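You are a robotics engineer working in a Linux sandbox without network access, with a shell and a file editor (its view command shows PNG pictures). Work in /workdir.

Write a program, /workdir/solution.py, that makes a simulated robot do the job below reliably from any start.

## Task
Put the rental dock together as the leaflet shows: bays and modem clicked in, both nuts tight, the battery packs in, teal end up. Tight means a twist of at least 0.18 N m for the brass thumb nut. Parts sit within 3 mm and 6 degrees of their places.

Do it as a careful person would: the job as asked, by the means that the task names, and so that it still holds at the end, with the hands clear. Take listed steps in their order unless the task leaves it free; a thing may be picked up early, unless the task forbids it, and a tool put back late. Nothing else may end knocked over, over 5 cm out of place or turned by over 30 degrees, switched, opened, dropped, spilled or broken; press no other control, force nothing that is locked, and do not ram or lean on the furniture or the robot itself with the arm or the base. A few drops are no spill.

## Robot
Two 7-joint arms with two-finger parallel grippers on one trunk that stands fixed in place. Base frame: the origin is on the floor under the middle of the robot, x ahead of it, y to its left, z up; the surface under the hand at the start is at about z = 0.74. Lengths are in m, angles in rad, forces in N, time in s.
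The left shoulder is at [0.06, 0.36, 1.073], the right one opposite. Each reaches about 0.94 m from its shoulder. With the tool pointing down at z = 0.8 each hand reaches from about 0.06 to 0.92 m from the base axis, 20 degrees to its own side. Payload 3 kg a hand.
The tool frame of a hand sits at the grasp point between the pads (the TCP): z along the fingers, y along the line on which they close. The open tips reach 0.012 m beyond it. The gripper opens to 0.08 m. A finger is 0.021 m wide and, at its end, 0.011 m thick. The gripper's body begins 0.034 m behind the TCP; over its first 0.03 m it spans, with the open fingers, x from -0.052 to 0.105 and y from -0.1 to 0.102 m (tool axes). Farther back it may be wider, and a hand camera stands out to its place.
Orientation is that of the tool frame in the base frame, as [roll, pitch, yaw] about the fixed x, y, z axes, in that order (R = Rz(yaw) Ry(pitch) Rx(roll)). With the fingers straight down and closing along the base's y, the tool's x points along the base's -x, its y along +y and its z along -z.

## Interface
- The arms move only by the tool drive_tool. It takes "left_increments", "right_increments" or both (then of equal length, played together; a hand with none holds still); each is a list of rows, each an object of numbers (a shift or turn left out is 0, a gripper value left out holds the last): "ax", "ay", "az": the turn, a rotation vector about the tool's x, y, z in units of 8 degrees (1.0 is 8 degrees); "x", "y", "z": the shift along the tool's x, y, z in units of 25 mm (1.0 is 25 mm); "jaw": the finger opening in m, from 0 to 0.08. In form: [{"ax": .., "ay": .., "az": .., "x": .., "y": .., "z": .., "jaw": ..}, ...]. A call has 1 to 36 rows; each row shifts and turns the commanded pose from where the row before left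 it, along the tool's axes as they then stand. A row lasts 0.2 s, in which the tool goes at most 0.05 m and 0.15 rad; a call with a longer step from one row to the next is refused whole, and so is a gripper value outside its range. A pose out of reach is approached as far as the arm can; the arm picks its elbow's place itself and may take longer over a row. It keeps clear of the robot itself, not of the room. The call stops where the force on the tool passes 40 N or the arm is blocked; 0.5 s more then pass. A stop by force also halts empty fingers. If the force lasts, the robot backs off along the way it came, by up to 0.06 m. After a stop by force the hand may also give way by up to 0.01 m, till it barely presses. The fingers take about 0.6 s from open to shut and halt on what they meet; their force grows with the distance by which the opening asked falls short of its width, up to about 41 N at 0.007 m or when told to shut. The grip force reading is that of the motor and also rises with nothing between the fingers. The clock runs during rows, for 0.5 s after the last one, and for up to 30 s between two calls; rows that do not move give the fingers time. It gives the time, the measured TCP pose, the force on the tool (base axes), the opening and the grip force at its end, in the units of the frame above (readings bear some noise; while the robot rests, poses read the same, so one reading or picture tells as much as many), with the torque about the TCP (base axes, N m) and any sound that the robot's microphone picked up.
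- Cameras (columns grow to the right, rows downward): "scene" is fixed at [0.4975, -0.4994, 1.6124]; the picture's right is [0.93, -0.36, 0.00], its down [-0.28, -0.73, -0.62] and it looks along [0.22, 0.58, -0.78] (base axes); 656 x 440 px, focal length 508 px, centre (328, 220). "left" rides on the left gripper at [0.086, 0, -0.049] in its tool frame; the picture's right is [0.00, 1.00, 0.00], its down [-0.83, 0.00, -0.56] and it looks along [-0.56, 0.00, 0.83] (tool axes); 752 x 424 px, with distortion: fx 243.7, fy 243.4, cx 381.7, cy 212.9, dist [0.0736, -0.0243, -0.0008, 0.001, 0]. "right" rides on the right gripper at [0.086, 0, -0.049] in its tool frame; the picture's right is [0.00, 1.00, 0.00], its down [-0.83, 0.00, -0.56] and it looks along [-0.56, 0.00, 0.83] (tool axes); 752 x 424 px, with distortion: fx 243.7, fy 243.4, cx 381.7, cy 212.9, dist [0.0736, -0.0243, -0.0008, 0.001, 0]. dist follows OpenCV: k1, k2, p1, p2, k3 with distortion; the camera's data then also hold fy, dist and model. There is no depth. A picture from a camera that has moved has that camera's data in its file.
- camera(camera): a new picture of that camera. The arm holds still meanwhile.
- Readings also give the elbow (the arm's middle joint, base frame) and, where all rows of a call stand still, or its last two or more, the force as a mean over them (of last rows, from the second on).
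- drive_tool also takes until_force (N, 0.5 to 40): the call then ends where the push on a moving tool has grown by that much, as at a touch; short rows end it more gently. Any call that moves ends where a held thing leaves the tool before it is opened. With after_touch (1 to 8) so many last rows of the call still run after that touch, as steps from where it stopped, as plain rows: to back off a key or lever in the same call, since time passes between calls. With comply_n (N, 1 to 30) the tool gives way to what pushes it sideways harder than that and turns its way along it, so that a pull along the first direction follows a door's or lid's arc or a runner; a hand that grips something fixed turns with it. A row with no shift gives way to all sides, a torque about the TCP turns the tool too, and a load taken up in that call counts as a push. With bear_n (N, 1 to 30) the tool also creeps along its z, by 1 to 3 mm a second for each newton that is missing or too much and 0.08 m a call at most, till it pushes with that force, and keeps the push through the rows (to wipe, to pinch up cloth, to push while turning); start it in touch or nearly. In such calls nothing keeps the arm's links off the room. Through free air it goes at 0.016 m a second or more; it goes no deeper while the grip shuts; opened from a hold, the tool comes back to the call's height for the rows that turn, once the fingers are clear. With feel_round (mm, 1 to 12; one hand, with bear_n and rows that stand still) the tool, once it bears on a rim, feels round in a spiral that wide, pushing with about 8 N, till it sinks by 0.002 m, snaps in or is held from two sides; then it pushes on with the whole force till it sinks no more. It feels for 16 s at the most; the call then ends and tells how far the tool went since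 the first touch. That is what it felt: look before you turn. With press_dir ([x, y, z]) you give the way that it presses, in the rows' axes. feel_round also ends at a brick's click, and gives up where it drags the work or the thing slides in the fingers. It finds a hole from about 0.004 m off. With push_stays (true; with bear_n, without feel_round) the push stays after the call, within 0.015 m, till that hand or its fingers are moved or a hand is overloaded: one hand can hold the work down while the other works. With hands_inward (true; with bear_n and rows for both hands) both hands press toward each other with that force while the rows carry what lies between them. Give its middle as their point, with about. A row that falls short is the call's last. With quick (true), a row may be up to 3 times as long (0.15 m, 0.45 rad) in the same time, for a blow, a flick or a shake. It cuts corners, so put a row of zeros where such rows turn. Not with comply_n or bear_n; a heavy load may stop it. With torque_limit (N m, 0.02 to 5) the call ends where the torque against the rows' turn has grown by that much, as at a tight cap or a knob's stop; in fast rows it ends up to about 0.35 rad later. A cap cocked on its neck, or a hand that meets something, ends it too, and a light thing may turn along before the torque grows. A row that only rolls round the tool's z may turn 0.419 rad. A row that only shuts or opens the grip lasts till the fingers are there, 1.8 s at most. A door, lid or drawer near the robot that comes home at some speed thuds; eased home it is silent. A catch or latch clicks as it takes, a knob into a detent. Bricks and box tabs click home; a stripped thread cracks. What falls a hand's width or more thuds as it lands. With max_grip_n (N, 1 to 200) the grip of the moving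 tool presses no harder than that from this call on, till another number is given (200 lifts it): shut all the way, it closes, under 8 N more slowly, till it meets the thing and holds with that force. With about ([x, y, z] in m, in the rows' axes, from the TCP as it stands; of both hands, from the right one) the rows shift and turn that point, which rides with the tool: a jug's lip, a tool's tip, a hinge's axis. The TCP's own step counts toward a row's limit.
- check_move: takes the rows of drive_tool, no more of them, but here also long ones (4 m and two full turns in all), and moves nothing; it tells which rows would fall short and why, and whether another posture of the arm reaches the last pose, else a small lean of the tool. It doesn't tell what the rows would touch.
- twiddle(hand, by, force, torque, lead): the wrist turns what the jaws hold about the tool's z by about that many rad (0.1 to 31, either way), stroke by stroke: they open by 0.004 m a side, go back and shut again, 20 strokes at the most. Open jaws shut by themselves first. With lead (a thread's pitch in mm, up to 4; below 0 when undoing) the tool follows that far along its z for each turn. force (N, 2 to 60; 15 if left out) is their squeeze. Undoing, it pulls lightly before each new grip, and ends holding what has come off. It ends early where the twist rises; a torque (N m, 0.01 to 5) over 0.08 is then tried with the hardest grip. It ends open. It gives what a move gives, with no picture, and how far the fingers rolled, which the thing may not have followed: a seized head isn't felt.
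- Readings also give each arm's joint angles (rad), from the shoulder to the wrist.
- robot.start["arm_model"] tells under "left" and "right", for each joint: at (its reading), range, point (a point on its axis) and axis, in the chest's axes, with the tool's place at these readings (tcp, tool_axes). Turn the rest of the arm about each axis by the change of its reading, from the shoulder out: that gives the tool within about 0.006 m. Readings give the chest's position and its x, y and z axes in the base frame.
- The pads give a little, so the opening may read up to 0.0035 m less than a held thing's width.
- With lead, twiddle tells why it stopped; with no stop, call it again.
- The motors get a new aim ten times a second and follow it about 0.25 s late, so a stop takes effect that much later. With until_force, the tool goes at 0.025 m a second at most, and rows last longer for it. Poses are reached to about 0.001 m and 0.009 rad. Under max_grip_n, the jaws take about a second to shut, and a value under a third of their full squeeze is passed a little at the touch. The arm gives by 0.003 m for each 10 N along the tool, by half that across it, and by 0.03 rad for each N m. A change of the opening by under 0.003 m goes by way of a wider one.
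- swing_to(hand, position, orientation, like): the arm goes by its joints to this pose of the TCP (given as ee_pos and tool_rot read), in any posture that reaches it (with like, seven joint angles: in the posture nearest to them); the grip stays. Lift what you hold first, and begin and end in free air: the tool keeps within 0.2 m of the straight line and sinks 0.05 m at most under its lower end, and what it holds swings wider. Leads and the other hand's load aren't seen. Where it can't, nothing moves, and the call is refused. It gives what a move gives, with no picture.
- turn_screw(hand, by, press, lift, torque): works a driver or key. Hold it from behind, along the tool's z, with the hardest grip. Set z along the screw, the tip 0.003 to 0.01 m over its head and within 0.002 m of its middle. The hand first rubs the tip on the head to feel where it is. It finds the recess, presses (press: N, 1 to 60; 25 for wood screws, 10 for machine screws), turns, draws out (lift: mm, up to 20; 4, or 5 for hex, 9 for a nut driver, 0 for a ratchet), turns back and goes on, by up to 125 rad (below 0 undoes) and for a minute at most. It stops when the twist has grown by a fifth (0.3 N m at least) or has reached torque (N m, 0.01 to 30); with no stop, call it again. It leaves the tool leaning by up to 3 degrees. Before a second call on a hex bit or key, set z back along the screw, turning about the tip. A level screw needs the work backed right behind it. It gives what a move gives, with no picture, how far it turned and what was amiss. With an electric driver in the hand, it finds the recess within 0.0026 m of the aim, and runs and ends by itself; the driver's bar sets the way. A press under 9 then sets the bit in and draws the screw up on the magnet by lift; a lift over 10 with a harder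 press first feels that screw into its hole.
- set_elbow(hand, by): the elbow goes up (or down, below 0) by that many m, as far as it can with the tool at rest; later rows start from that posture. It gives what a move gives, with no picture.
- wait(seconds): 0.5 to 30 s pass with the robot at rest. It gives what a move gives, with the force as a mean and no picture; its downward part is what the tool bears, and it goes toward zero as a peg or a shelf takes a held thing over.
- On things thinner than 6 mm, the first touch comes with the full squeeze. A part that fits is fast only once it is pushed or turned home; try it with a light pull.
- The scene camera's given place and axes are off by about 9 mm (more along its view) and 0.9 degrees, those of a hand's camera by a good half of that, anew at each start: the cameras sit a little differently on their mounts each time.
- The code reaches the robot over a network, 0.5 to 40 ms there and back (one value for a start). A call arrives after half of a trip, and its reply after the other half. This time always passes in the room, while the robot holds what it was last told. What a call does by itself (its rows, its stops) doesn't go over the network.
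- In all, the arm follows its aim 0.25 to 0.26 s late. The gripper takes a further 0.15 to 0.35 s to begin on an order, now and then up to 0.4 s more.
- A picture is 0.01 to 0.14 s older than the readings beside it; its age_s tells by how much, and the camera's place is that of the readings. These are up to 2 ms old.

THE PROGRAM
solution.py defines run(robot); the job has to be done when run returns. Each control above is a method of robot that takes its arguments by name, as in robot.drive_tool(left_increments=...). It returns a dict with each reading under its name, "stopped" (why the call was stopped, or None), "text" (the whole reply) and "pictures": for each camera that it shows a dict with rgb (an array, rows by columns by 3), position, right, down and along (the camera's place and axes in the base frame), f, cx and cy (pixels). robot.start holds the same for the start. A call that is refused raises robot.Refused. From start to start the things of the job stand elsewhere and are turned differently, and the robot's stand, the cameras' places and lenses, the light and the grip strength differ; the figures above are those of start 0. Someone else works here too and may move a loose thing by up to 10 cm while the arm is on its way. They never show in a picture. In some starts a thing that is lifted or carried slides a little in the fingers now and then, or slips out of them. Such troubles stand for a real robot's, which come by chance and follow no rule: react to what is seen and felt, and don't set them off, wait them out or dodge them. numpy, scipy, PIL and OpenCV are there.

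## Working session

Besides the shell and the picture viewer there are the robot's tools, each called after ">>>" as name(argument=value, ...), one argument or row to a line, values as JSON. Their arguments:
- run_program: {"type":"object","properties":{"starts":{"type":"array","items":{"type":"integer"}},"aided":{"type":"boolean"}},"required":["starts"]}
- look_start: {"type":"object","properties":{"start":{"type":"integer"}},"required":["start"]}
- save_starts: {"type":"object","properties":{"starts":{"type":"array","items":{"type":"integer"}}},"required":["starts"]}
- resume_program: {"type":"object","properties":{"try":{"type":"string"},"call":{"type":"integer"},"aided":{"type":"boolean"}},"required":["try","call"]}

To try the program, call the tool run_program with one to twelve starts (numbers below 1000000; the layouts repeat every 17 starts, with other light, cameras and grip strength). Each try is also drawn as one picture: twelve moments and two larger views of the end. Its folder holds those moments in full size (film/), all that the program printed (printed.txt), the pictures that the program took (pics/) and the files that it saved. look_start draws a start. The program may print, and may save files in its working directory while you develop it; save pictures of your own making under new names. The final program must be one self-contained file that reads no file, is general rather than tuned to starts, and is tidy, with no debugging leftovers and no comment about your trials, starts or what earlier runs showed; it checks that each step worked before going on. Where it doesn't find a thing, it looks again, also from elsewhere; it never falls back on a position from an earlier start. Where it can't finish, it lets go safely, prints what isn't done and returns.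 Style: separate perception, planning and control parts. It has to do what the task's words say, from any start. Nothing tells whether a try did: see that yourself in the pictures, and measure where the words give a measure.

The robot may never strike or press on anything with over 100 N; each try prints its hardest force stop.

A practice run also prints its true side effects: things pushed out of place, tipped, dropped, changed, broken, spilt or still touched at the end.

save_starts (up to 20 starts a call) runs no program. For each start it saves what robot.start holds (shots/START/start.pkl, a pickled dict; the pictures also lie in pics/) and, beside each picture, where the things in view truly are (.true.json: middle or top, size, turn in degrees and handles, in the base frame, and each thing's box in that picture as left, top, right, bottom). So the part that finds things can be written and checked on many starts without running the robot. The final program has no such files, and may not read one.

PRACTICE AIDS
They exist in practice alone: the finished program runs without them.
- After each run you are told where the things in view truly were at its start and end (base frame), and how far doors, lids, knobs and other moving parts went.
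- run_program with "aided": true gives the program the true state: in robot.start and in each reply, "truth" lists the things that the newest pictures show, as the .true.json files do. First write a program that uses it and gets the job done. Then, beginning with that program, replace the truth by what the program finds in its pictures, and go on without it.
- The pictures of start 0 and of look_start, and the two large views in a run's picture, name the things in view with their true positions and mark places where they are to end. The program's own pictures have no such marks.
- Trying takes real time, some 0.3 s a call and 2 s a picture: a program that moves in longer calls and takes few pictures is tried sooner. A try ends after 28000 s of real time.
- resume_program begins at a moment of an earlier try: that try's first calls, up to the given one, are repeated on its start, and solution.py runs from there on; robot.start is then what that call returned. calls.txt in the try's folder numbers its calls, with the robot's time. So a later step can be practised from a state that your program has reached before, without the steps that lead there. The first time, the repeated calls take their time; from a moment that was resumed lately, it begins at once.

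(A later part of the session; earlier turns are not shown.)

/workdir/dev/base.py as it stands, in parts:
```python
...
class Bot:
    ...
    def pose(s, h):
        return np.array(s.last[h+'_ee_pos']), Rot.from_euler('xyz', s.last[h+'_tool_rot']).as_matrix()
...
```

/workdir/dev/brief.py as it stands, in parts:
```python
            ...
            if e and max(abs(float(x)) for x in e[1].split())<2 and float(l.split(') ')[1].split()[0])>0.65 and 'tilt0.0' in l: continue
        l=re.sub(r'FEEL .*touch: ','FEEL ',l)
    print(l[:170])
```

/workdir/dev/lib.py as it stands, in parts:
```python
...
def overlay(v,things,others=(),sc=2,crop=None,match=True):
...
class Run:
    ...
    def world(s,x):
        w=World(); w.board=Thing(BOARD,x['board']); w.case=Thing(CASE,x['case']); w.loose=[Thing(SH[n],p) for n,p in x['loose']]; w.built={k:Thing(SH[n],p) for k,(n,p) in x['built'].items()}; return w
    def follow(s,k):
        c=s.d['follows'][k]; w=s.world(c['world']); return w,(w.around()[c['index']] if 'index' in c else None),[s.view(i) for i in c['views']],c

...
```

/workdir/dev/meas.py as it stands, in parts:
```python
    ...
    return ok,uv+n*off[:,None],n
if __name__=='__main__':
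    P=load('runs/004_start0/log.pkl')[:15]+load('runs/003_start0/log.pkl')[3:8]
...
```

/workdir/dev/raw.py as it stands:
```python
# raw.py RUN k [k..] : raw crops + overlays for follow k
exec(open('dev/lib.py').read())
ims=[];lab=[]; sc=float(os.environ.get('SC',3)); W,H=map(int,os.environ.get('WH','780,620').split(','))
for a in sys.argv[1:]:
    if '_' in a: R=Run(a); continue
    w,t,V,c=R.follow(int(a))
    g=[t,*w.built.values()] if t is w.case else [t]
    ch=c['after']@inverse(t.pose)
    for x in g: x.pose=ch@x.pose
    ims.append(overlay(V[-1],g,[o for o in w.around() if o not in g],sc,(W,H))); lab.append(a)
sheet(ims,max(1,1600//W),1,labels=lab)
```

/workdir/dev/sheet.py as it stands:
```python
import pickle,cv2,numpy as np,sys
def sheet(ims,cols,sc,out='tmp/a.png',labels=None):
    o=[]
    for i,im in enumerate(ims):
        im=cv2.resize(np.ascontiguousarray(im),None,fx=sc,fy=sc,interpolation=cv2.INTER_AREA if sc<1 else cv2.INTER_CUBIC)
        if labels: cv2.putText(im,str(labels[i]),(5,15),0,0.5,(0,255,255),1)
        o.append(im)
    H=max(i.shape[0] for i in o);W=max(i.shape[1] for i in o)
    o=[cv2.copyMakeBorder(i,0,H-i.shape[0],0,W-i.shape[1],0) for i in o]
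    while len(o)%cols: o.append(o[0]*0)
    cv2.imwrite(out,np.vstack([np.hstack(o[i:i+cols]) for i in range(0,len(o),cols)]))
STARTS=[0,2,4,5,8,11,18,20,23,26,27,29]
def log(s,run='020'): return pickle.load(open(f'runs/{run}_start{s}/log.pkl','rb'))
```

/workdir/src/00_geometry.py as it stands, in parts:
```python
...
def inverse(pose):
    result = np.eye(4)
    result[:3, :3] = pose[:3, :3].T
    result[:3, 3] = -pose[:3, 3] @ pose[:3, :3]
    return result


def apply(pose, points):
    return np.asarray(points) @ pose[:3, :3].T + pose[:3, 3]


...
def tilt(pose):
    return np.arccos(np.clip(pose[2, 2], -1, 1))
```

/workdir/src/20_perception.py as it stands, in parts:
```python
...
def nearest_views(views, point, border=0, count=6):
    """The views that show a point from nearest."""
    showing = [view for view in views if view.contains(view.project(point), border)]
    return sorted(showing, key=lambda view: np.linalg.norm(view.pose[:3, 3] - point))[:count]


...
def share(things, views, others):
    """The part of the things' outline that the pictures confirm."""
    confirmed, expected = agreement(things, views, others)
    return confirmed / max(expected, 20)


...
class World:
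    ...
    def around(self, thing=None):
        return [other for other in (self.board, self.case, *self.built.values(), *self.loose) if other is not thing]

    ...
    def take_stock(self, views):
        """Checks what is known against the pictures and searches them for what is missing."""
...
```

```bash
cd /workdir && python dev/brief.py 029_start54 268 362 | grep -v "case ok" | cut -c1-150; python dev/brief.py 029_start54 505 535 | cut -c1-200; tail -5 runs/029_start54/calls.txt | cut -c1-300
```

```text
268 379 plan left bay RELAY to (0.595 0.261 0.760) t90 from (0.690 0.107 0.760) t90 w70 o78 lean 0.2/0.2 yaw -1.5/-3.1 cost 0.60 12s
272 394 follow#35 bay ok 0.94/153 d (0.1 0.2 -0.0) (-0.0 0.1 -0.0) err(0.5 0.8 0.2) y-35 tilt90.0/90
277 400 follow#36 bay ok 0.92/286 d (0.2 0.0 -0.0) (-0.0 -0.0 0.0) err(0.7 0.8 0.2) y-35 tilt90.0/90
279 401 drive l until=4 (0.6913 0.1004 0.7656) F (-0.7 -0.7 0.2) T-0.03 w 0.0799
281 406 took 0.07 40.0
284 410 follow#37 bay held ok 0.64/98 d (0.0 -0.3 -0.5) (-1.1 0.0 -0.0) err(0.2 0.7 -0.1) y58 tilt88.6/90
287 416 follow#38 bay held ok 0.94/98 d (-0.4 0.0 0.2) (0.7 0.0 -0.0) err(0.8 0.3 0.0) y-12 tilt90.6/89
293 421 follow#39 bay held ok 0.77/99 d (-0.3 0.0 -0.4) (0.0 0.0 -0.0) err(0.8 0.0 -0.0) y-51 tilt89.9/90
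298 424 drive l until=4 (0.5645 0.2600 0.7656) F (-0.2 0.2 0.5) T0.04 w 0.07 row 6: touch
301 430 == bay 3 state 8 real 672
302 430 plan left bay direct from (0.570 0.261 0.760) t90 w70 o78 lean 1.2/0.4 yaw -3.1/-1.6 cost 0.65 13s
307 446 follow#40 bay ok 0.96/131 d (-0.0 0.5 -0.0) (0.0 -0.0 0.0) err(0.3 0.3 0.2) y-3 tilt90.0/90
311 451 follow#41 bay ok 0.97/288 d (-0.1 -0.0 -0.0) (0.0 -0.0 0.0) err(0.2 0.3 0.2) y-3 tilt90.0/90
315 454 drive l until=4 (0.5421 0.2610 0.7668) F (0.5 0.7 1.0) T0.00 w 0.0784
316 456 drive l until=2.5 (0.5432 0.2608 0.7632) F (0.5 -0.4 0.0) T0.02 w 0.0784
318 461 took 0.0699 39.9
321 465 follow#42 bay held ok 0.92/128 d (-0.2 0.1 0.2) (-0.4 0.0 0.0) err(0.8 -0.1 0.8) y27 tilt89.5/90
324 472 follow#43 bay held ok 0.87/123 d (0.1 -0.3 0.4) (-0.1 -0.0 0.0) err(0.3 -0.1 0.4) y0 tilt0.5/179
327 475 follow#45 bay held ok 0.81/80 d (0.0 0.1 0.3) (0.0 0.0 0.0) err(-0.0 0.6 0.5) y0 tilt0.0/179
332 478 drive l until=4 (0.6362 -0.0817 0.8115) F (0.4 -0.8 0.3) T0.00 w 0.0699 row 18: touch
333 483 drive l until=25 (0.6362 -0.0819 0.8115) F (-0.3 0.0 0.2) T0.02 w 0.0699 row 15: touch
336 489 follow#47 bay held ok 0.85/89 d (-0.0 -0.1 -0.1) (-0.0 0.0 0.0) err(-0.3 0.5 0.7) y0 tilt0.2/179
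342 493 follow#49 bay held ok 0.83/84 d (-0.0 0.1 -0.1) (0.0 0.0 0.0) err(0.9 -0.2 0.5) y0 tilt0.2/180
345 495 drive l until=4 (0.6362 -0.0821 0.8116) F (0.6 -0.8 1.5) T0.04 w 0.0699 row 17: touch
346 499 drive l until=25 (0.6363 -0.0817 0.8115) F (-0.6 0.2 -0.3) T0.03 w 0.0699 row 16: touch
349 506 follow#51 bay held ok 0.84/89 d (0.0 -0.1 0.1) (0.0 0.0 0.0) err(0.5 0.1 0.1) y-0 tilt0.2/180
355 510 follow#53 bay held ok 0.79/82 d (0.0 0.0 -0.1) (0.0 0.0 0.0) err(0.3 0.2 0.3) y1 tilt0.4/180
360 513 drive l until=4 (0.6364 -0.0814 0.8116) F (-3.2 -1.8 0.0) T0.05 w 0.0699 row 18: touch
361 517 drive l until=25 (0.6365 -0.0815 0.8116) F (-1.2 -0.7 1.5) T0.03 w 0.0699 row 16: touch
362 523 TROUBLE in lower the bay does not go into its place
509 731 drive l until=4 (0.6761 0.2061 0.7876) F (1.4 0.3 -0.3) T0.01 w 0.0797
511 736 took 0.0701 40.2
514 740 follow#74 bay held ok 0.88/50 d (0.0 1.3 2.4) (-0.1 -0.0 -0.0) err(0.2 0.9 7.4) y0 tilt179.8/176
518 752 follow#75 bay held ok 0.77/30 d (0.6 -0.1 -3.5) (-1.3 0.1 0.0) err(7.4 -0.2 -2.1) y4 tilt91.6/86
524 757 follow#76 bay held ok 0.74/42 d (-0.5 0.0 2.9) (0.3 -0.0 0.0) err(7.3 0.0 -0.0) y-1 tilt89.9/85
529 760 drive l until=4 (0.5816 0.2607 0.7660) F (0.8 -0.2 0.5) T0.02 w 0.07 row 5: touch
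532 766 == bay 3 state 13 real 1135
533 766 check left hand would fall short: row 6, 7, 8, 9 (row 6: joint 2, 5 at its end (1 is at the shoulder); short by 0.002 m and 0.052 rad; another posture of the arm 
534 766 check left hand would fall short: row 6, 7, 8 (row 6: joint 2, 5 at its end (1 is at the shoulder); short by 0.002 m and 0.052 rad; another posture of the arm rea
543 796.5 s drive_tool
544 797.3 s drive_tool
545 798.0 s drive_tool
546 798.9 s drive_tool
547 799.6 s drive_tool
```

```bash
cd /workdir && cat > dev/st.py <<'E'
# st.py RUN k [part]: views of a stock-taking, cropped round what was found (or the true place of part)
exec(open('dev/lib.py').read())
R=Run(sys.argv[1]); k=int(sys.argv[2]); w,_,V,c=R.follow(k); old=list(w.loose); w.take_stock(V)
new=[t for t in w.loose if t not in old]; sc=float(os.environ.get('SC',3)); W,H=map(int,os.environ.get('WH','520,420').split(','))
ims=[]
for t in new:
    print(t.shape.name,t.middle*1e3,np.degrees(tilt(t.pose)),share([t],V,w.around(t)))
    for v in nearest_views(V,t.middle,0,3): ims.append(overlay(v,[t],w.around(t),sc,(W,H)))
sheet(ims,3,1)
E
python dev/st.py 029_start54 34
```

```text
bay [690.41 106.64 760.25] 90.00000000895017 0.9839034205231388
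```

View /workdir/tmp/a.png

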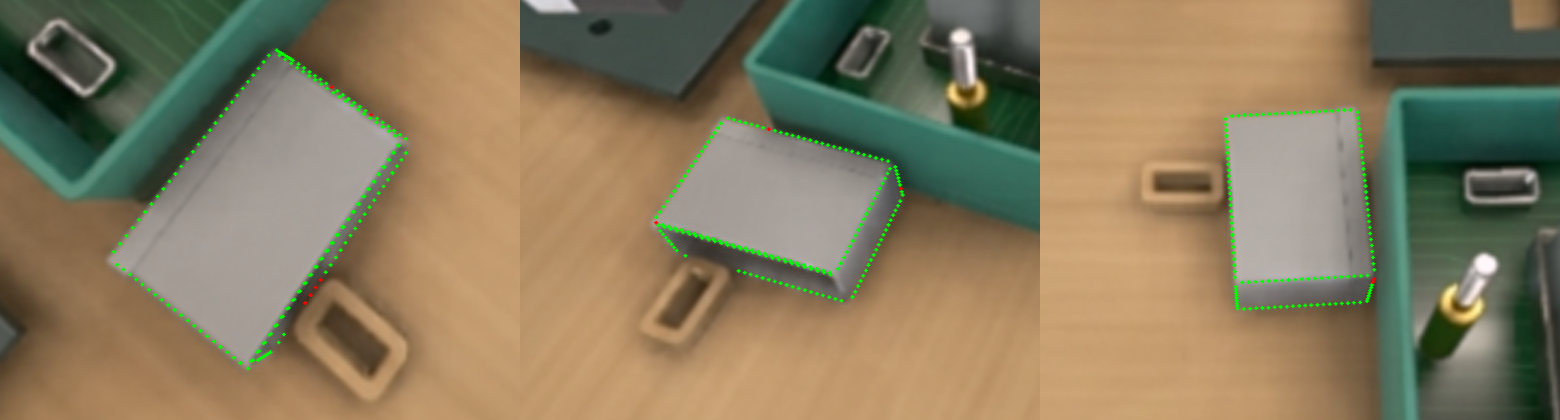

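```bash
cd /workdir && python dev/brief.py 029_start54 533 547 | cut -c1-200; ls runs/029_start54 runs/029_start54/film | head -40; python - <<'E'
exec(open('dev/lib.py').read())
R=Run('029_start54')
for k in (76,77):
    w,t,V,c=R.follow(k); print(V[0].side,V[0].tool, t.pose, c['after'])
E
```

```text
533 766 check left hand would fall short: row 6, 7, 8, 9 (row 6: joint 2, 5 at its end (1 is at the shoulder); short by 0.002 m and 0.052 rad; another posture of the arm 
534 766 check left hand would fall short: row 6, 7, 8 (row 6: joint 2, 5 at its end (1 is at the shoulder); short by 0.002 m and 0.052 rad; another posture of the arm rea
536 782 plan right bay direct from (0.570 0.261 0.760) t90 w70 o78 lean 1.2/0.4 yaw 0.0/1.6 cost 0.65 24s
540 790 follow#77 bay ok 0.64/227 d (-9.3 -0.6 -0.0) (-0.0 -2.1 -0.0) err(-3.0 0.1 0.2) y-5 tilt90.0/90
540 790 TROUBLE in approach the bay has moved
542 795 hunt [0.54272453 0.26075996 0.76387064]
543 796 TROUBLE in hunt the right arm did not get where it was sent (None)
543 796 hunt None
544 797 TROUBLE in hunt the right arm did not get where it was sent (None)
544 797 hunt None
545 798 TROUBLE in hunt the right arm did not get where it was sent (None)
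545 798 hunt None
546 799 TROUBLE in hunt the right arm did not get where it was sent (None)
546 799 GAVE UP bay 3
547 800 TROUBLE in leave the right arm did not get where it was sent (None)
547 800 end real 1181
runs/029_start54:
calls.txt
dev.pkl
dev.txt
film
film.png
pics
printed.txt
solution.py

runs/029_start54/film:
00_0s.png
01_36s.png
02_59s.png
03_94s.png
04_136s.png
05_197s.png
06_244s.png
07_340s.png
08_421s.png
09_587s.png
10_690s.png
11_800s.png
left [[ 0.9   0.   -0.43  0.58]
 [-0.   -1.   -0.    0.26]
 [-0.43  0.   -0.9   0.78]
 [ 0.    0.    0.    1.  ]] [[ 0.    0.   -1.    0.59]
 [ 1.   -0.    0.    0.26]
 [-0.   -1.   -0.    0.77]
 [ 0.    0.    0.    1.  ]] [[ 0.   -0.   -1.    0.59]
 [ 1.   -0.    0.    0.26]
 [-0.   -1.    0.    0.77]
 [ 0.    0.    0.    1.  ]]
right [[-0.39 -0.    0.92  0.54]
 [-0.    1.   -0.    0.26]
 [-0.92 -0.   -0.39  0.85]
 [ 0.    0.    0.    1.  ]] [[ 0.   -0.   -1.    0.6 ]
 [ 1.   -0.    0.    0.26]
 [-0.   -1.    0.    0.76]
 [ 0.    0.    0.    1.  ]] [[-0.04  0.   -1.    0.59]
 [ 1.    0.   -0.04  0.26]
 [ 0.   -1.   -0.    0.76]
 [ 0.    0.    0.    1.  ]]
```

```bash
cd /workdir && python - <<'E'
exec(open('dev/lib.py').read())
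R=Run('029_start54')
for k in (35,36,37,38,39,40,41,42,43):
    w,t,V,c=R.follow(k); print(k,'z axis',t.pose[:3,2],'->',c['after'][:3,2],'mid',t.middle)
print([ (x['name'],x['centre'],x['yaw'],x['tilt']) for x in R.follow(35)[2][0].truth if 'bay' in x['name']])
E
SC=2.5 WH=520,420 python dev/raw.py 029_start54 35 37 39 40 41 43
```

```text
35 z axis [ 0.06 -1.   -0.  ] -> [ 0.06 -1.   -0.  ] mid [0.69 0.11 0.76]
36 z axis [ 0.06 -1.   -0.  ] -> [ 0.06 -1.   -0.  ] mid [0.69 0.11 0.76]
37 z axis [ 0.06 -1.    0.  ] -> [ 0.06 -1.    0.02] mid [0.69 0.11 0.8 ]
38 z axis [-1.   -0.01  0.  ] -> [-1.   -0.01 -0.01] mid [0.57 0.26 0.79]
39 z axis [-1.  0.  0.] -> [-1.  0.  0.] mid [0.57 0.26 0.77]
40 z axis [-1.  0.  0.] -> [-1.  0. -0.] mid [0.57 0.26 0.76]
41 z axis [-1.  0. -0.] -> [-1.  0. -0.] mid [0.57 0.26 0.76]
42 z axis [-1.    0.01  0.  ] -> [-1.    0.01  0.01] mid [0.57 0.26 0.8 ]
43 z axis [-0.01 -0.01  1.  ] -> [-0.01 -0.    1.  ] mid [ 0.64 -0.08  0.82]
[('charging bay', [0.636, -0.04, 0.785], -90.0, 0), ('charging bay', [0.636, 0.005, 0.785], -90.0, 0), ('charging bay', [0.69, 0.106, 0.76], -51.0, 90)]
```

View /workdir/tmp/a.png

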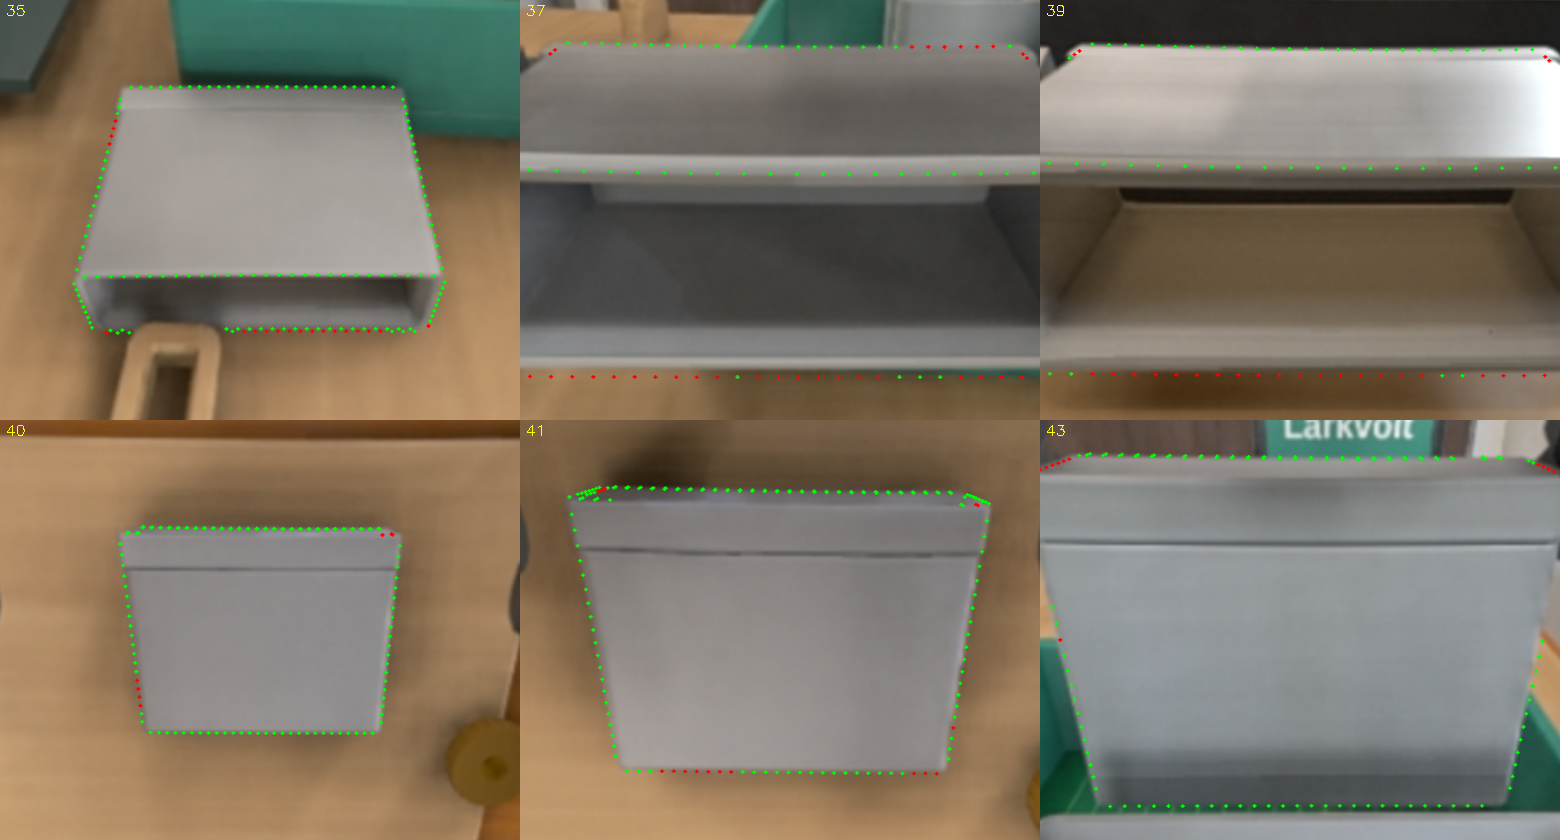

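```bash
cd /workdir && python dev/brief.py 029_start57 | grep -v "hunt \|inspect\|stock#.*missing \[\]\|calib" | cut -c1-165 | head -120
```

```text
87 94 case (0.649 -0.041 0.783) 0.78 err(-0.8 -0.6 -0.0) y0 tilt0.1/0
101 139 TROUBLE in pick the bay slipped out of the fingers
118 163 case (0.649 -0.041 0.783) 0.79 err(-0.8 -0.9 -0.0) y0 tilt0.1/0
118 163 bay (0.662 0.160 0.763) 0.99 err(-0.6 -0.6 -1.2) y52 tilt87.2/86
175 237 INJECT drop at row 10 of 17 travel (0.553 0.299 0.813)
177 244 TROUBLE in lower the bay slipped out of the fingers
194 268 case (0.649 -0.041 0.783) 0.79 err(-1.0 -0.8 -0.0) y-0 tilt0.1/0
194 268 bay (0.553 0.065 0.781) 0.96 err(-1.2 -0.3 -0.0) y-90 tilt90.1/90
195 268 plan right bay RELAY to (0.594 0.139 0.760) t90 from (0.553 0.065 0.781) t90 w50 o58 lean 0.6/0.2 yaw -0.1/1.6 cost 1.00 18s
268 405 plan left bay RELAY to (0.629 0.159 0.749) t0 from (0.662 0.160 0.763) t87 w70 o78 lean 0.7/0.8 yaw 0.9/-0.8 cost 0.65 14s
290 431 INJECT drop at row 23 of 29 travel (0.663 0.160 0.804)
292 440 TROUBLE in lower the bay slipped out of the fingers
308 460 case (0.649 -0.041 0.783) 0.76 err(-0.8 -0.6 -0.0) y-0 tilt0.1/0
308 460 bay (0.604 0.180 0.760) 0.89 err(-1.3 -1.1 0.4) y-24 tilt90.0/90
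309 460 plan left bay RELAY to (0.569 0.119 0.749) t0 from (0.604 0.180 0.760) t90 w70 o78 lean 0.4/1.2 yaw -0.8/-3.1 cost 0.50 13s
357 535 follow#45 bay held ok 0.52/211 d (-0.2 -0.1 -0.3) (-0.0 -0.0 -0.0) err(-0.9 -0.9 0.1) y-0 tilt0.4/1
360 542 follow#46 bay held ok 0.57/217 d (0.3 -0.2 -4.4) (-0.0 -0.3 -0.0) err(0.6 -0.7 -0.9) y-0 tilt0.5/0
430 642 INJECT drop at row 6 of 9 lift (0.835 -0.022 0.771)
432 646 TROUBLE in pick the cover slipped out of the fingers
449 667 case (0.649 -0.040 0.783) 0.80 err(-1.1 -0.5 -0.0) y-0 tilt0.1/0
519 763 FEEL [-0.0011, 0.0008, -0.0098]', 'stopped in row 2 (left hand): it sank and bears again, or is held from two sides; the commanded pose is now the measured o
541 790 INJECT drop at row 7 of 9 lift (0.852 0.156 0.757)
543 794 TROUBLE in pick the nut slipped out of the fingers
559 813 case (0.649 -0.041 0.783) 0.90 err(-1.4 -1.3 -0.0) y0 tilt0.1/0
559 813 nut (0.853 0.152 0.757) 0.64 err(0.9 -2.6 0.6) y0 tilt48.1/0
568 826 follow#88 nut ok 0.71/138 d (0.2 -0.2 -0.3) (-0.2 -0.2 0.0) err(0.6 -2.7 1.3) y0 tilt48.2/0
576 836 follow#89 nut held LOST 0.25/64 d (0.0 0.0 0.0) (0.0 0.0 0.0) err(1.6 -2.2 0.9) y0 tilt48.9/1
580 845 TROUBLE in pick the nut does not come up with the hand as it should
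597 867 case (0.649 -0.041 0.783) 0.91 err(-1.4 -0.9 -0.0) y0 tilt0.1/0
602 873 follow#92 nut ok 0.80/96 d (-2.2 1.7 0.5) (1.3 -5.0 0.0) err(-1.1 -0.7 4.4) y0 tilt43.6/0
617 891 follow#94 nut held ok 0.76/80 d (-1.8 4.0 1.6) (0.0 -43.8 -0.0) err(-1.6 1.4 1.8) y0 tilt10.7/10
618 891 drive l (0.6958 -0.0484 0.8546) F (-0.7 -0.6 0.0) T-0.01 w 0.0 row 20: the held thing left the tool
618 896 TROUBLE in lower the nut slipped out of the fingers
634 920 case (0.649 -0.041 0.783) 0.53 err(-1.4 -0.6 -0.0) y-0 tilt0.1/0
634 920 nut (0.768 0.028 0.757) 0.62 err(1.2 0.1 -5.2) y0 tilt0.0/136
641 934 follow#97 nut ok 0.51/113 d (-0.1 1.0 0.0) (0.0 -0.0 0.0) err(1.1 1.1 -5.2) y0 tilt0.0/136
647 940 follow#98 nut ok 0.41/219 d (0.3 -0.2 0.0) (0.0 -0.0 -0.0) err(1.4 0.9 -5.2) y0 tilt0.0/136
654 950 follow#99 nut held LOST 0.07/91 d (0.0 0.0 0.0) (0.0 0.0 0.0) err(0.6 1.4 -5.2) y0 tilt0.1/136
658 960 TROUBLE in pick the nut does not come up with the hand as it should
674 982 case (0.649 -0.041 0.783) 0.82 err(-1.3 -0.7 -0.0) y0 tilt0.1/0
679 989 follow#102 nut ok 0.51/112 d (-2.6 0.0 -2.3) (2.3 1.0 0.0) err(-0.8 1.6 -6.0) y0 tilt2.4/135
683 994 follow#103 nut ok 0.41/213 d (-0.7 0.1 -1.2) (-0.2 -0.9 0.0) err(-1.6 1.7 -7.2) y0 tilt1.9/135
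690 1004 follow#104 nut held LOST 0.21/92 d (0.0 0.0 0.0) (0.0 0.0 0.0) err(-1.0 1.9 -7.4) y0 tilt1.9/135
694 1013 TROUBLE in pick the nut does not come up with the hand as it should
710 1036 case (0.649 -0.041 0.783) 0.77 err(-1.3 -0.7 -0.0) y0 tilt0.1/0
715 1045 follow#107 nut ok 0.72/122 d (2.4 -2.4 4.9) (-6.2 -3.4 0.0) err(1.0 -0.2 -1.5) y0 tilt5.4/133
720 1050 follow#108 nut ok 0.60/242 d (0.8 0.6 -2.0) (0.2 -0.8 -0.0) err(1.7 0.5 -3.6) y0 tilt5.8/133
727 1060 follow#109 nut held LOST 0.17/75 d (0.0 0.0 0.0) (0.0 0.0 0.0) err(1.7 0.7 -3.9) y0 tilt5.7/131
731 1069 TROUBLE in pick the nut does not come up with the hand as it should
747 1087 case (0.649 -0.041 0.783) 0.84 err(-1.3 -0.6 -0.0) y0 tilt0.1/0
752 1096 follow#112 nut ok 0.52/122 d (-1.9 1.0 0.1) (5.6 -1.3 0.0) err(-1.4 -0.3 -1.1) y0 tilt5.0/135
757 1102 follow#113 nut ok 0.44/241 d (-0.5 0.1 0.1) (7.3 -4.5 0.0) err(-1.9 -0.3 -1.1) y0 tilt12.6/135
774 1124 follow#117 nut held ok 0.50/78 d (-0.0 0.1 -0.0) (0.0 -0.0 0.0) err(0.6 1.1 -0.8) y0 tilt0.3/155
780 1130 FEEL [0.0005, 0.0036, -0.0082]', 'stopped in row 2 (left hand): it sank and bears again, or is held from two sides; the commanded pose is now the measured o
781 1139 FEEL [-0.0006, -0.0007, -0.0011]']
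784 1158 follow#119 nut held ok 0.46/76 d (-0.0 -0.3 0.3) (-0.0 0.0 -0.0) err(-0.2 1.4 0.0) y0 tilt0.2/159
795 1168 FEEL [0.0006, 0.0038, -0.0078]', 'stopped in row 2 (left hand): it sank and bears again, or is held from two sides; the commanded pose is now the measured o
796 1177 FEEL [-0.0007, -0.0008, -0.0012]']
803 1200 follow#125 nut held ok 0.51/76 d (-0.0 -0.2 -0.4) (0.1 -0.3 -0.0) err(0.1 1.5 -0.8) y0 tilt0.5/159
807 1204 FEEL [-0.0005, 0.0031, -0.0076]', 'stopped in row 2 (left hand): it sank and bears again, or is held from two sides; the commanded pose is now the measured 
808 1214 FEEL [0.0005, 0.0022, -0.0013]']
813 1237 follow#128 nut held ok 0.54/112 d (-1.0 -0.5 -9.8) (0.7 1.4 0.0) err(-1.1 2.7 1.3) y0 tilt2.3/180
839 1273 follow#132 sign held ok 0.87/126 d (0.0 0.1 -4.2) (0.0 -0.0 0.0) err(-0.1 -0.2 -0.5) y-0 tilt0.2/0
839 1273 INJECT drop at row 0 of 1 hover (0.701 -0.038 0.895)
841 1277 TROUBLE in lower the sign slipped out of the fingers
854 1289 case (0.651 -0.036 0.783) 0.87 err(-0.9 -0.5 -0.0) y0 tilt0.1/0
854 1289 sign (0.702 -0.037 0.851) 0.76 err(-1.2 -0.4 -3.6) y1 tilt2.8/4
872 1314 follow#138 sign held ok 0.99/209 d (-0.1 -0.2 -5.6) (-0.0 0.1 -0.0) err(-0.9 -0.1 -0.2) y0 tilt4.2/4
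879 1325 follow#141 sign held ok 0.56/149 d (1.3 -0.2 -2.2) (-0.0 1.3 -0.0) err(1.6 0.8 -2.6) y0 tilt1.4/1
904 1361 INJECT drop at row 7 of 9 lift (0.624 -0.221 0.808)
906 1365 TROUBLE in pick the pack slipped out of the fingers
922 1383 case (0.651 -0.036 0.783) 0.79 err(-0.8 -0.4 -0.0) y0 tilt0.1/0
922 1383 pack (0.650 -0.065 0.839) 0.45 err(25.2 155.4 31.1) y1 tilt124.8/0
923 1383 plan right pack RELAY to (0.607 0.177 0.756) t90 from (0.650 -0.065 0.839) t125 w62 o70 lean 0.6/0.3 yaw 1.5/0.8 cost 1.15 12s
927 1399 follow#149 pack ok 0.46/39 d (-1.1 10.2 2.0) (7.1 -6.6 3.4) err(24.1 165.7 33.1) y-8 tilt126.7/0
927 1399 TROUBLE in approach the pack has moved
940 1415 follow#151 pack LOST 0.12/358 d (0.0 0.0 0.0) (0.0 0.0 0.0) err(24.1 165.7 33.1) y-8 tilt126.7/0
940 1415 stock#152 3 views 7s missing ['pack']
940 1415 case (0.651 -0.037 0.783) 0.71 err(-1.0 -0.6 -0.0) y0 tilt0.1/0
973 1460 stock#154 10 views 13s missing ['pack']
973 1460 case (0.651 -0.036 0.783) 0.82 err(-0.9 -0.4 -0.0) y0 tilt0.1/0
1000 1511 stock#156 16 views 15s missing ['pack']
1000 1511 case (0.651 -0.036 0.783) 0.77 err(-0.9 -0.5 -0.0) y0 tilt0.1/0
1074 1621 case (0.651 -0.036 0.783) 0.80 err(-0.7 -0.4 -0.0) y0 tilt0.1/0
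1074 1621 pack (0.639 -0.242 0.836) 0.39 err(14.0 -22.3 28.4) y72 tilt180.0/0
1080 1648 follow#169 pack LOST 0.03/74 d (0.0 0.0 0.0) (0.0 0.0 0.0) err(14.0 -22.3 28.4) y72 tilt180.0/0
1080 1648 TROUBLE in approach something has changed round the pack
1093 1662 stock#171 3 views 9s missing ['pack']
1093 1662 case (0.651 -0.037 0.783) 0.68 err(-1.0 -0.5 -0.0) y0 tilt0.1/0
1128 1711 stock#173 10 views 17s missing ['pack']
1128 1711 case (0.651 -0.036 0.783) 0.73 err(-0.9 -0.4 -0.0) y0 tilt0.1/0
1154 1761 stock#175 16 views 22s missing ['pack']
1154 1761 case (0.651 -0.036 0.783) 0.77 err(-0.9 -0.4 -0.0) y0 tilt0.1/0
1174 1805 INJECT drop at row 15 of 22 travel (0.625 -0.329 0.847)
1175 1805 drive r (0.6372 0.0093 0.9522) F (0.1 -0.3 -0.7) T-0.03 w 0.0676 heard: thud
1176 1813 TROUBLE in lower the pack slipped out of the fingers
1190 1831 case (0.651 -0.036 0.783) 0.82 err(-0.8 -0.5 -0.0) y-0 tilt0.1/0
1190 1831 pack (0.625 -0.225 0.826) 0.45 err(-0.2 -4.9 18.1) y4 tilt0.7/0
1190 1831 pack (0.622 -0.198 0.813) 0.44 err(-2.9 21.8 4.5) y-22 tilt15.7/0
1195 1852 follow#181 pack LOST 0.00/73 d (0.0 0.0 0.0) (0.0 0.0 0.0) err(-2.9 21.8 4.5) y-22 tilt15.7/0
1195 1852 TROUBLE in approach something has changed round the pack
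1212 1876 follow#183 pack ok 0.88/310 d (-0.6 1.6 -19.1) (1.5 -0.4 -4.4) err(-0.8 -3.3 -0.9) y0 tilt2.2/0
1212 1876 stock#184 3 views 7s missing ['pack']
1212 1876 case (0.651 -0.037 0.783) 0.86 err(-0.9 -0.5 -0.0) y0 tilt0.1/0
1244 1919 stock#186 10 views 13s missing ['pack']
1244 1919 case (0.651 -0.036 0.783) 0.79 err(-0.8 -0.5 -0.0) y0 tilt0.1/0
1272 1975 stock#188 16 views 15s missing ['pack']
1272 1975 case (0.651 -0.036 0.783) 0.77 err(-0.8 -0.5 -0.0) y0 tilt0.1/0
1289 2021 follow#191 pack held ok 0.68/176 d (-0.3 0.1 -9.6) (-1.6 -0.1 -0.0) err(-0.0 0.8 1.0) y-0 tilt3.1/0
1293 2030 TROUBLE in lower the right hand touched something where it should be free
1308 2045 FEEL [0.0, 0.0005, -0.0275]', 'stopped in row 2 (right hand): it sank and bears again, or is held from two sides; the commanded pose is now the measured on
1328 2075 stock#197 3 views 6s missing ['pack']
1328 2075 case (0.651 -0.036 0.783) 0.85 err(-0.8 -0.4 -0.0) y-0 tilt0.1/0
1360 2115 stock#199 10 views 15s missing ['pack']
1360 2115 case (0.651 -0.036 0.783) 0.69 err(-0.7 -0.3 -0.0) y0 tilt0.1/0
1388 2173 stock#201 16 views 22s missing ['pack']
1388 2173 case (0.651 -0.036 0.783) 0.72 err(-0.7 -0.4 -0.0) y0 tilt0.1/0
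1406 2223 drive r (0.6368 -0.0118 1.0240) F (0.9 0.1 0.1) T0.01 w 0.0 row 14: the held thing left the tool heard: thud
1406 2227 TROUBLE in lower the pack slipped out of the fingers
1420 2243 stock#206 3 views 10s missing ['pack']
```

```bash
cd /workdir && sed -i "s/        l=re.sub(r'FEEL .\*touch: ','FEEL ',l)/        l=re.sub(r'FEEL .*touch: (\\\\[[^]]*\\\\]).*',r'FEEL \\\\1',l)\n        if re.match(r'\\\\d+ \\\\d+ (hunt|inspect|calib|case \\\\(|check )',l) or 'missing []' in l: continue/" dev/brief.py && tail -4 dev/brief.py && python dev/brief.py 029_start59 | cut -c1-150 | head -52; echo; python dev/brief.py 029_start60 | cut -c1-150 | head -60
```

```text
            if e and max(abs(float(x)) for x in e[1].split())<2 and float(l.split(') ')[1].split()[0])>0.65 and 'tilt0.0' in l: continue
        l=re.sub(r'FEEL .*touch: (\[[^]]*\]).*',r'FEEL \1',l)
        if re.match(r'\d+ \d+ (hunt|inspect|calib|case \(|check )',l) or 'missing []' in l: continue
    print(l[:170])
99 138 INJECT drop at row 3 of 13 travel (0.558 0.088 0.813)
100 138 drive r (0.6347 -0.0928 0.8485) F (-1.2 0.3 0.2) T0.01 w 0.0282 heard: thud
101 143 TROUBLE in lower the bay slipped out of the fingers
117 167 bay (0.575 0.022 0.760) 0.84 err(-0.1 -0.0 0.3) y-64 tilt90.0/90
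172 252 INJECT drop at row 0 of 1 hover (0.634 -0.139 0.825)
174 255 TROUBLE in lower the bay slipped out of the fingers
190 279 bay (0.635 -0.139 0.794) 0.89 err(-0.4 0.7 0.7) y-0 tilt0.7/1
225 329 plan right bay RELAY to (0.607 0.023 0.760) t90 from (0.575 0.022 0.760) t90 w70 o78 lean 0.2/0.2 yaw 1.7/-0.8 cost 0.50 17s
243 361 INJECT drop at row 1 of 29 travel (0.575 0.022 0.802)
245 370 TROUBLE in lower the bay slipped out of the fingers
262 396 bay (0.578 0.024 0.760) 0.91 err(-0.3 0.8 0.3) y-66 tilt90.0/90
263 396 plan left bay RELAY to (0.632 0.163 0.760) t90 from (0.578 0.024 0.760) t90 w70 o78 lean 0.1/0.1 yaw -1.4/0.8 cost 0.50 15s
295 448 plan left bay RELAY to (0.570 0.061 0.749) t0 from (0.650 0.181 0.760) t90 w70 o78 lean 0.7/0.9 yaw 0.8/-0.0 cost 0.50 14s
367 553 plan left modem RELAY to (0.590 0.041 0.749) t0 from (0.532 -0.066 0.764) t0 w14 o22 lean 0.0/0.0 yaw -3.5/-3.1 cost 0.10 15s
383 585 INJECT drop at row 4 of 11 travel (0.532 -0.067 0.803)
385 590 TROUBLE in lower the modem slipped out of the fingers
402 614 plan left modem RELAY to (0.590 0.041 0.749) t0 from (0.557 -0.021 0.764) t0 w14 o22 lean 0.0/0.0 yaw -3.4/-1.6 cost 0.10 15s
497 754 INJECT drop at row 0 of 1 hover (0.651 -0.139 0.859)
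499 758 TROUBLE in lower the cover slipped out of the fingers
514 781 follow#79 case LOST 0.35/4282 d (0.0 0.0 0.0) (0.0 0.0 0.0) err(-0.8 0.4 0.2) y0 tilt0.1/0
514 781 cover (0.658 -0.139 0.825) 0.82 err(-0.3 0.5 -0.1) y-0 tilt16.6/17
543 824 FEEL [-0.0004, 0.0011, -0.015]
578 870 FEEL [-0.0017, -0.0004, -0.0101]
677 995 INJECT drop at row 9 of 11 travel (0.625 -0.319 0.847)
679 1000 TROUBLE in lower the pack slipped out of the fingers
692 1013 stock#121 3 views 6s missing ['pack']
724 1059 stock#123 10 views 17s missing ['pack']
751 1112 stock#125 16 views 16s missing ['pack']
770 1156 drive r (0.6365 -0.1372 1.0001) F (0.1 -0.2 -2.6) T-0.01 w 0.0148 row 19: the force on the tool passed its limit at 48 N (the readings are fr
770 1161 TROUBLE in lower the right arm did not get where it was sent (stopped in row 19 (right hand): the force on the tool passed its limit at 48 N 
774 1168 follow#129 pack held ok 0.82/111 d (-0.3 0.2 5.7) (0.0 0.0 -0.0) err(1.4 0.6 -0.2) y-0 tilt0.3/2
784 1177 FEEL [0.0013, 0.0005, -0.0235]
821 1223 pack (0.937 -0.208 0.832) 0.45 err(302.9 -67.7 4.1) y22 tilt62.5/0
847 1275 follow#138 pack held ok 0.45/111 d (0.1 0.0 0.1) (0.0 0.0 -0.0) err(-0.1 2.6 -0.6) y-1 tilt0.2/3
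847 1275 follow#139 case ok 0.70/1177 d (-0.3 5.4 -0.0) (-0.0 -0.0 -0.5) err(-0.2 0.6 0.2) y-0 tilt0.1/0
853 1281 FEEL [-0.0004, -0.001, -0.0009]
854 1298 FEEL [0.0, 0.0004, -0.001]
857 1318 follow#140 pack held ok 0.50/113 d (0.2 -0.0 1.4) (-0.0 -0.0 0.0) err(0.6 3.0 -0.8) y-0 tilt0.2/3
857 1318 follow#141 case ok 0.68/1179 d (-0.2 4.4 -0.0) (-0.0 -0.0 -0.5) err(-0.4 1.0 0.2) y0 tilt0.1/0
863 1324 follow#142 pack held ok 0.50/115 d (0.9 0.0 -0.5) (-0.1 -0.2 -0.1) err(1.1 3.2 -1.6) y-1 tilt0.3/3
863 1324 follow#143 case ok 0.66/1178 d (-0.1 6.1 -0.0) (-0.0 -0.0 -0.4) err(-0.5 1.1 0.2) y-0 tilt0.1/0
869 1331 FEEL [-0.0026, 0.0021, -0.0012]
870 1348 FEEL [0.0013, 0.0011, -0.0008]
873 1368 follow#144 pack held ok 0.50/113 d (-0.0 0.3 2.1) (0.0 0.2 -0.1) err(0.7 2.1 -0.9) y-1 tilt0.2/1
873 1368 follow#145 case LOST 0.12/1190 d (0.0 0.0 0.0) (0.0 0.0 0.0) err(-2.5 -11.9 0.2) y1 tilt0.1/0
873 1368 TROUBLE in lower the dock is not where it was
877 1381 follow#146 pack held LOST 0.15/112 d (0.0 0.0 0.0) (0.0 0.0 0.0) err(-0.8 -1.5 -0.4) y-0 tilt0.5/1
883 1386 follow#147 pack held ok 0.55/118 d (-9.3 -0.0 -3.8) (-0.0 -2.3 0.0) err(-10.3 -1.0 -4.8) y-0 tilt2.1/1
889 1393 FEEL [0.0004, -0.0004, -0.0003]
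890 1410 FEEL [0.0006, 0.0, -0.0002]
893 1430 follow#148 pack held ok 0.68/118 d (1.1 -0.1 0.8) (0.0 0.9 -0.0) err(-9.3 -0.5 -4.6) y0 tilt1.0/3
898 1434 follow#149 pack held ok 0.66/116 d (0.2 0.1 -0.4) (0.0 0.4 0.0) err(-9.9 -0.3 -4.8) y0 tilt0.5/2

146 196 INJECT drop at row 0 of 1 hover (0.637 -0.040 0.822)
148 199 TROUBLE in lower the bay slipped out of the fingers
163 217 bay (0.636 -0.040 0.794) 0.86 err(1.1 0.7 -0.4) y-0 tilt1.5/1
218 296 INJECT drop at row 8 of 33 travel (0.860 0.207 0.814)
220 305 TROUBLE in lower the bay slipped out of the fingers
291 406 INJECT drop at row 5 of 9 lift (0.577 0.303 0.764)
292 406 drive l until=7 (0.5758 0.3030 0.8197) F (-0.3 -0.1 0.4) T-0.01 w 0.0347 heard: thud
293 410 TROUBLE in pick the modem slipped out of the fingers
308 432 stock#43 3 views 2s missing ['modem']
338 464 stock#45 10 views 11s missing ['modem']
366 508 stock#47 16 views 6s missing ['modem']
366 508 TROUBLE in choose no hand can get at a modem
402 558 stock#49 7 views 3s missing ['modem']
430 596 stock#51 13 views 7s missing ['modem']
430 596 TROUBLE in choose no hand can get at a modem
462 639 stock#53 7 views 4s missing ['modem']
492 682 stock#55 13 views 7s missing ['modem']
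492 682 TROUBLE in choose no hand can get at a modem
525 728 stock#57 7 views 6s missing ['modem']
552 769 stock#59 13 views 8s missing ['modem']
552 769 TROUBLE in choose no hand can get at a modem
586 816 stock#61 7 views 2s missing ['modem']
612 852 stock#63 13 views 4s missing ['modem']
612 852 TROUBLE in choose no hand can get at a modem
643 893 stock#65 7 views 3s missing ['modem']
671 932 stock#67 13 views 3s missing ['modem']
671 932 TROUBLE in choose no hand can get at a modem
705 976 stock#69 7 views 2s missing ['modem']
734 1015 stock#71 13 views 5s missing ['modem']
734 1015 TROUBLE in choose no hand can get at a modem
767 1058 stock#73 7 views 6s missing ['modem']
795 1099 stock#75 13 views 7s missing ['modem']
795 1099 TROUBLE in choose no hand can get at a modem
827 1145 stock#77 7 views 3s missing ['modem']
853 1183 stock#79 13 views 9s missing ['modem']
853 1183 TROUBLE in choose no hand can get at a modem
887 1232 stock#81 7 views 4s missing ['modem']
914 1270 stock#83 13 views 8s missing ['modem']
914 1270 TROUBLE in choose no hand can get at a modem
945 1314 stock#85 7 views 8s missing ['modem']
973 1357 stock#87 13 views 12s missing ['modem']
973 1357 TROUBLE in choose no hand can get at a modem
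973 1357 GAVE UP modem
993 1394 INJECT drop at row 0 of 1 hover (0.651 -0.039 0.857)
995 1398 TROUBLE in lower the cover slipped out of the fingers
1012 1422 follow#93 case ok 0.51/4194 d (0.4 -0.6 -0.0) (0.0 0.0 0.1) err(0.7 0.0 0.1) y0 tilt0.0/0
1030 1456 INJECT drop at row 3 of 15 travel (0.756 0.151 0.797)
1032 1461 TROUBLE in lower the nut slipped out of the fingers
1081 1520 FEEL [-0.0004, 0.0007, -0.0096]
1122 1568 FEEL [0.0006, 0.001, -0.0004]
1144 1621 INJECT drop at row 11 of 13 travel (0.816 -0.300 0.842)
1146 1626 TROUBLE in lower the sign slipped out of the fingers
1161 1645 sign (0.785 0.057 0.757) 0.88 err(1.6 1.3 -0.4) y22 tilt95.9/97
1181 1680 TROUBLE in pick the sign slipped out of the fingers
1196 1697 sign (0.785 0.056 0.756) 0.96 err(0.9 0.5 -0.7) y7 tilt95.0/97
1217 1731 follow#129 sign held ok 0.78/97 d (0.3 0.2 -3.1) (-0.0 -1.4 -0.0) err(0.3 0.9 -4.8) y21 tilt94.1/97
1220 1738 follow#130 sign held ok 0.72/172 d (-1.2 0.4 -0.2) (0.0 1.0 -0.1) err(3.7 0.0 1.4) y1 tilt0.9/3
1257 1789 INJECT drop at row 9 of 11 travel (0.625 -0.219 0.848)
1259 1793 TROUBLE in lower the pack slipped out of the fingers
1274 1814 stock#140 3 views 8s missing ['pack']
```

```bash
cd /workdir && cat > dev/falls.py <<'E'
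# falls.py RUN... : for each stock-taking, the true things that the world did not know before it
import pickle,sys,numpy as np,re
exec(open('dev/lib.py').read())
KEY={'plug':'modem'}
def unknown(R,k):
    c=R.d['follows'][k]; w=R.world(c['world']); T={}
    for i in c['views']:
        for x in R.d['views'][i]['truth']: T[(x['name'],tuple(np.round(np.array(x['centre'])/0.006)))]=x
    out=[]
    for x in T.values():
        n=x['name'].split()[-1]; n=KEY.get(n,n)
        if n in('board','case'): continue
        if not any(t.shape.name==n and np.linalg.norm(t.middle-x['centre'])<0.005 for t in w.around()[1:]) and not any(np.linalg.norm(np.subtract(x['centre'],y['centre']))<0.004 for _,y in out): out.append((n,x))
    return w,out
if __name__=='__main__':
  for name in sys.argv[1:]:
    R=Run(name); seen=[]
    for k,c in enumerate(R.d['follows']):
        if 'stock' not in c or k==0: continue
        w,out=unknown(R,k)
        nxt=next((d for d in R.d['follows'][k+1:]),None); w2=R.world(nxt['world']) if nxt else w
        for n,x in out:
            key=(n,tuple(np.round(x['centre'],2)))
            if key in seen: continue
            seen.append(key); found=[np.linalg.norm(t.middle-x['centre']) for t in w2.around()[1:] if t.shape.name==n]
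            print(name[4:],k,len(c['views']),n,(apply(inverse(w.board.pose),x['centre'])*1e3).round().astype(int),'tilt',x['tilt'],'FOUND' if min(found,default=1)<0.005 else '-')
E
python dev/falls.py 029_start5{4,5,6,7,8,9} 029_start6{0,1}
```

```text
start54 5 3 bay [-103   58   25] tilt 0 FOUND
start54 20 3 bay [ 54 147  16] tilt 80 FOUND
start54 34 3 bay [ 40 145  12] tilt 90 FOUND
start54 71 3 bay [ 26 239  25] tilt 180 FOUND
start55 5 3 bay [-15  54  34] tilt 58 -
start56 14 3 bay [-30  72  53] tilt 40 FOUND
start56 14 3 leaflet [429 -34 124] tilt 0 -
start56 28 3 bay [ 99 219  25] tilt 0 FOUND
start56 44 3 modem [46 69 36] tilt 3 FOUND
start56 79 3 nut [-18  95  67] tilt 0 FOUND
start56 95 3 sign [ 43   0 107] tilt 4 FOUND
start57 4 3 bay [ 14 202  16] tilt 86 FOUND
start57 18 3 bay [-95 106  33] tilt 90 FOUND
start57 37 3 bay [-44 222  12] tilt 90 FOUND
start57 64 3 cover [190  20  23] tilt 0 FOUND
start57 64 3 leaflet [439 -35 125] tilt 0 -
start57 86 3 nut [203 196   8] tilt 0 FOUND
start57 96 3 nut [118  69  14] tilt 136 -
start57 135 3 sign [ 54   4 107] tilt 4 FOUND
start57 148 3 pack [ -24 -179   60] tilt 0 -
start57 180 3 pack [35 90 72] tilt 95 -
start57 197 3 pack [40 96 63] tilt 98 -
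start57 206 3 pack [ -19 -121   60] tilt 0 FOUND
start57 292 3 pack [-13 -40  80] tilt 0 -
start58 13 3 bay [123 305  25] tilt 0 FOUND
start58 13 3 leaflet [426  21 125] tilt 0 -
start58 27 3 bay [91 53 49] tilt 72 FOUND
start58 50 3 cover [77  0 53] tilt 42 -
start58 75 3 nut [-13  -3  66] tilt 46 FOUND
start58 91 3 sign [ 52   1 107] tilt 3 FOUND
start58 96 3 pack [ -25 -178   60] tilt 0 FOUND
start58 133 3 pack [ -26 -233   59] tilt 0 -
start58 148 7 pack [ -26 -234   59] tilt 0 -
start58 156 3 pack [  -4 -179   35] tilt 90 FOUND
start59 5 3 bay [-75 161  12] tilt 90 FOUND
start59 21 3 bay [-15  -1  45] tilt 1 FOUND
start59 35 3 bay [-72 162  12] tilt 90 FOUND
start59 59 3 modem [-93 117  15] tilt 0 FOUND
start59 80 3 cover [ 8 -1 77] tilt 17 FOUND
start59 121 3 pack [-16  -1  80] tilt 0 -
start59 123 10 leaflet [449  44 124] tilt 0 -
start59 155 3 cover [ 1 29 59] tilt 0 -
start59 155 3 sign [ 53  26 107] tilt 4 -
start59 155 3 pack [-13  32  80] tilt 3 -
start59 155 3 bay [-14  29  37] tilt 3 -
start59 155 3 bay [-16 -17  37] tilt 0 -
start59 155 3 bay [-12  73  37] tilt 0 -
start59 155 3 modem [48 96 27] tilt 0 -
start59 155 3 nut [-18 -67  67] tilt 0 -
start59 155 3 nut [-10 123  67] tilt 0 -
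start59 250 3 cover [ 2 42 59] tilt 0 -
start59 250 3 sign [ 53  39 107] tilt 4 -
start59 250 3 pack [-13  44  81] tilt 4 -
start59 250 3 bay [-13  42  38] tilt 4 -
start59 250 3 bay [-15  -4  37] tilt 0 -
start59 250 3 bay [-12  86  37] tilt 0 -
start59 250 3 modem [ 48 109  27] tilt 0 -
start59 250 3 nut [-16 -54  67] tilt 0 -
start59 250 3 nut [-11 136  67] tilt 0 -
start59 259 3 cover [ 3 52 59] tilt 0 -
start59 259 3 sign [ 54  50 107] tilt 4 -
start59 259 3 pack [-12  55  81] tilt 4 -
start59 259 3 bay [-13  53  38] tilt 4 -
start59 259 3 bay [-14   6  37] tilt 0 -
start59 259 3 bay [-12  96  37] tilt 0 -
start59 259 3 modem [ 48 120  27] tilt 0 -
start59 259 3 nut [-15 -44  67] tilt 0 -
start59 259 3 nut [-11 146  67] tilt 0 -
start59 313 3 bay [-13  54  38] tilt 4 -
start59 352 3 cover [ 3 54 59] tilt 0 -
start59 352 3 pack [ -21 -101   45] tilt 48 -
start59 385 3 pack [ -30 -110   34] tilt 62 -
start59 434 3 bay [-13  54  37] tilt 3 -
start60 16 3 bay [-16  -1  46] tilt 1 FOUND
start60 16 3 leaflet [413  17 125] tilt 0 -
start60 30 3 bay [160 181  25] tilt 0 FOUND
start60 43 3 modem [ -39  656 -741] tilt 90 -
start60 94 3 cover [ 0  0 59] tilt 0 FOUND
start60 99 3 nut [103 189   8] tilt 0 FOUND
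start60 122 3 sign [132  96   9] tilt 97 FOUND
start60 140 3 pack [-14   1  80] tilt 1 -
start60 246 3 cover [ 2 24 59] tilt 0 -
start60 246 3 sign [ 46  24 107] tilt 4 -
start60 246 3 pack [-12  29  81] tilt 6 -
start60 246 3 pack [ -26 -180   60] tilt 0 -
start60 246 3 bay [-13  24  38] tilt 4 -
start60 246 3 bay [-12  68  37] tilt 0 -
start60 246 3 bay [-14 -22  37] tilt 0 -
start60 246 3 nut [-15 -72  67] tilt 0 -
start60 246 3 nut [-12 118  67] tilt 0 -
start61 5 3 bay [-82 213  25] tilt 0 FOUND
start61 21 3 bay [-15   0  45] tilt 1 -
start61 23 10 leaflet [434 -61 124] tilt 0 -
start61 37 3 bay [117 163  11] tilt 90 FOUND
start61 61 3 modem [-59 241  15] tilt 90 -
start61 70 3 modem [-78 321  15] tilt 180 FOUND
start61 96 3 cover [ 0  0 59] tilt 0 FOUND
start61 112 3 nut [-15  95  64] tilt 0 FOUND
start61 120 3 nut [250 146   7] tilt 0 FOUND
start61 161 3 pack [-14  45  80] tilt 0 -
start61 267 3 pack [-15 -45  80] tilt 0 -
```

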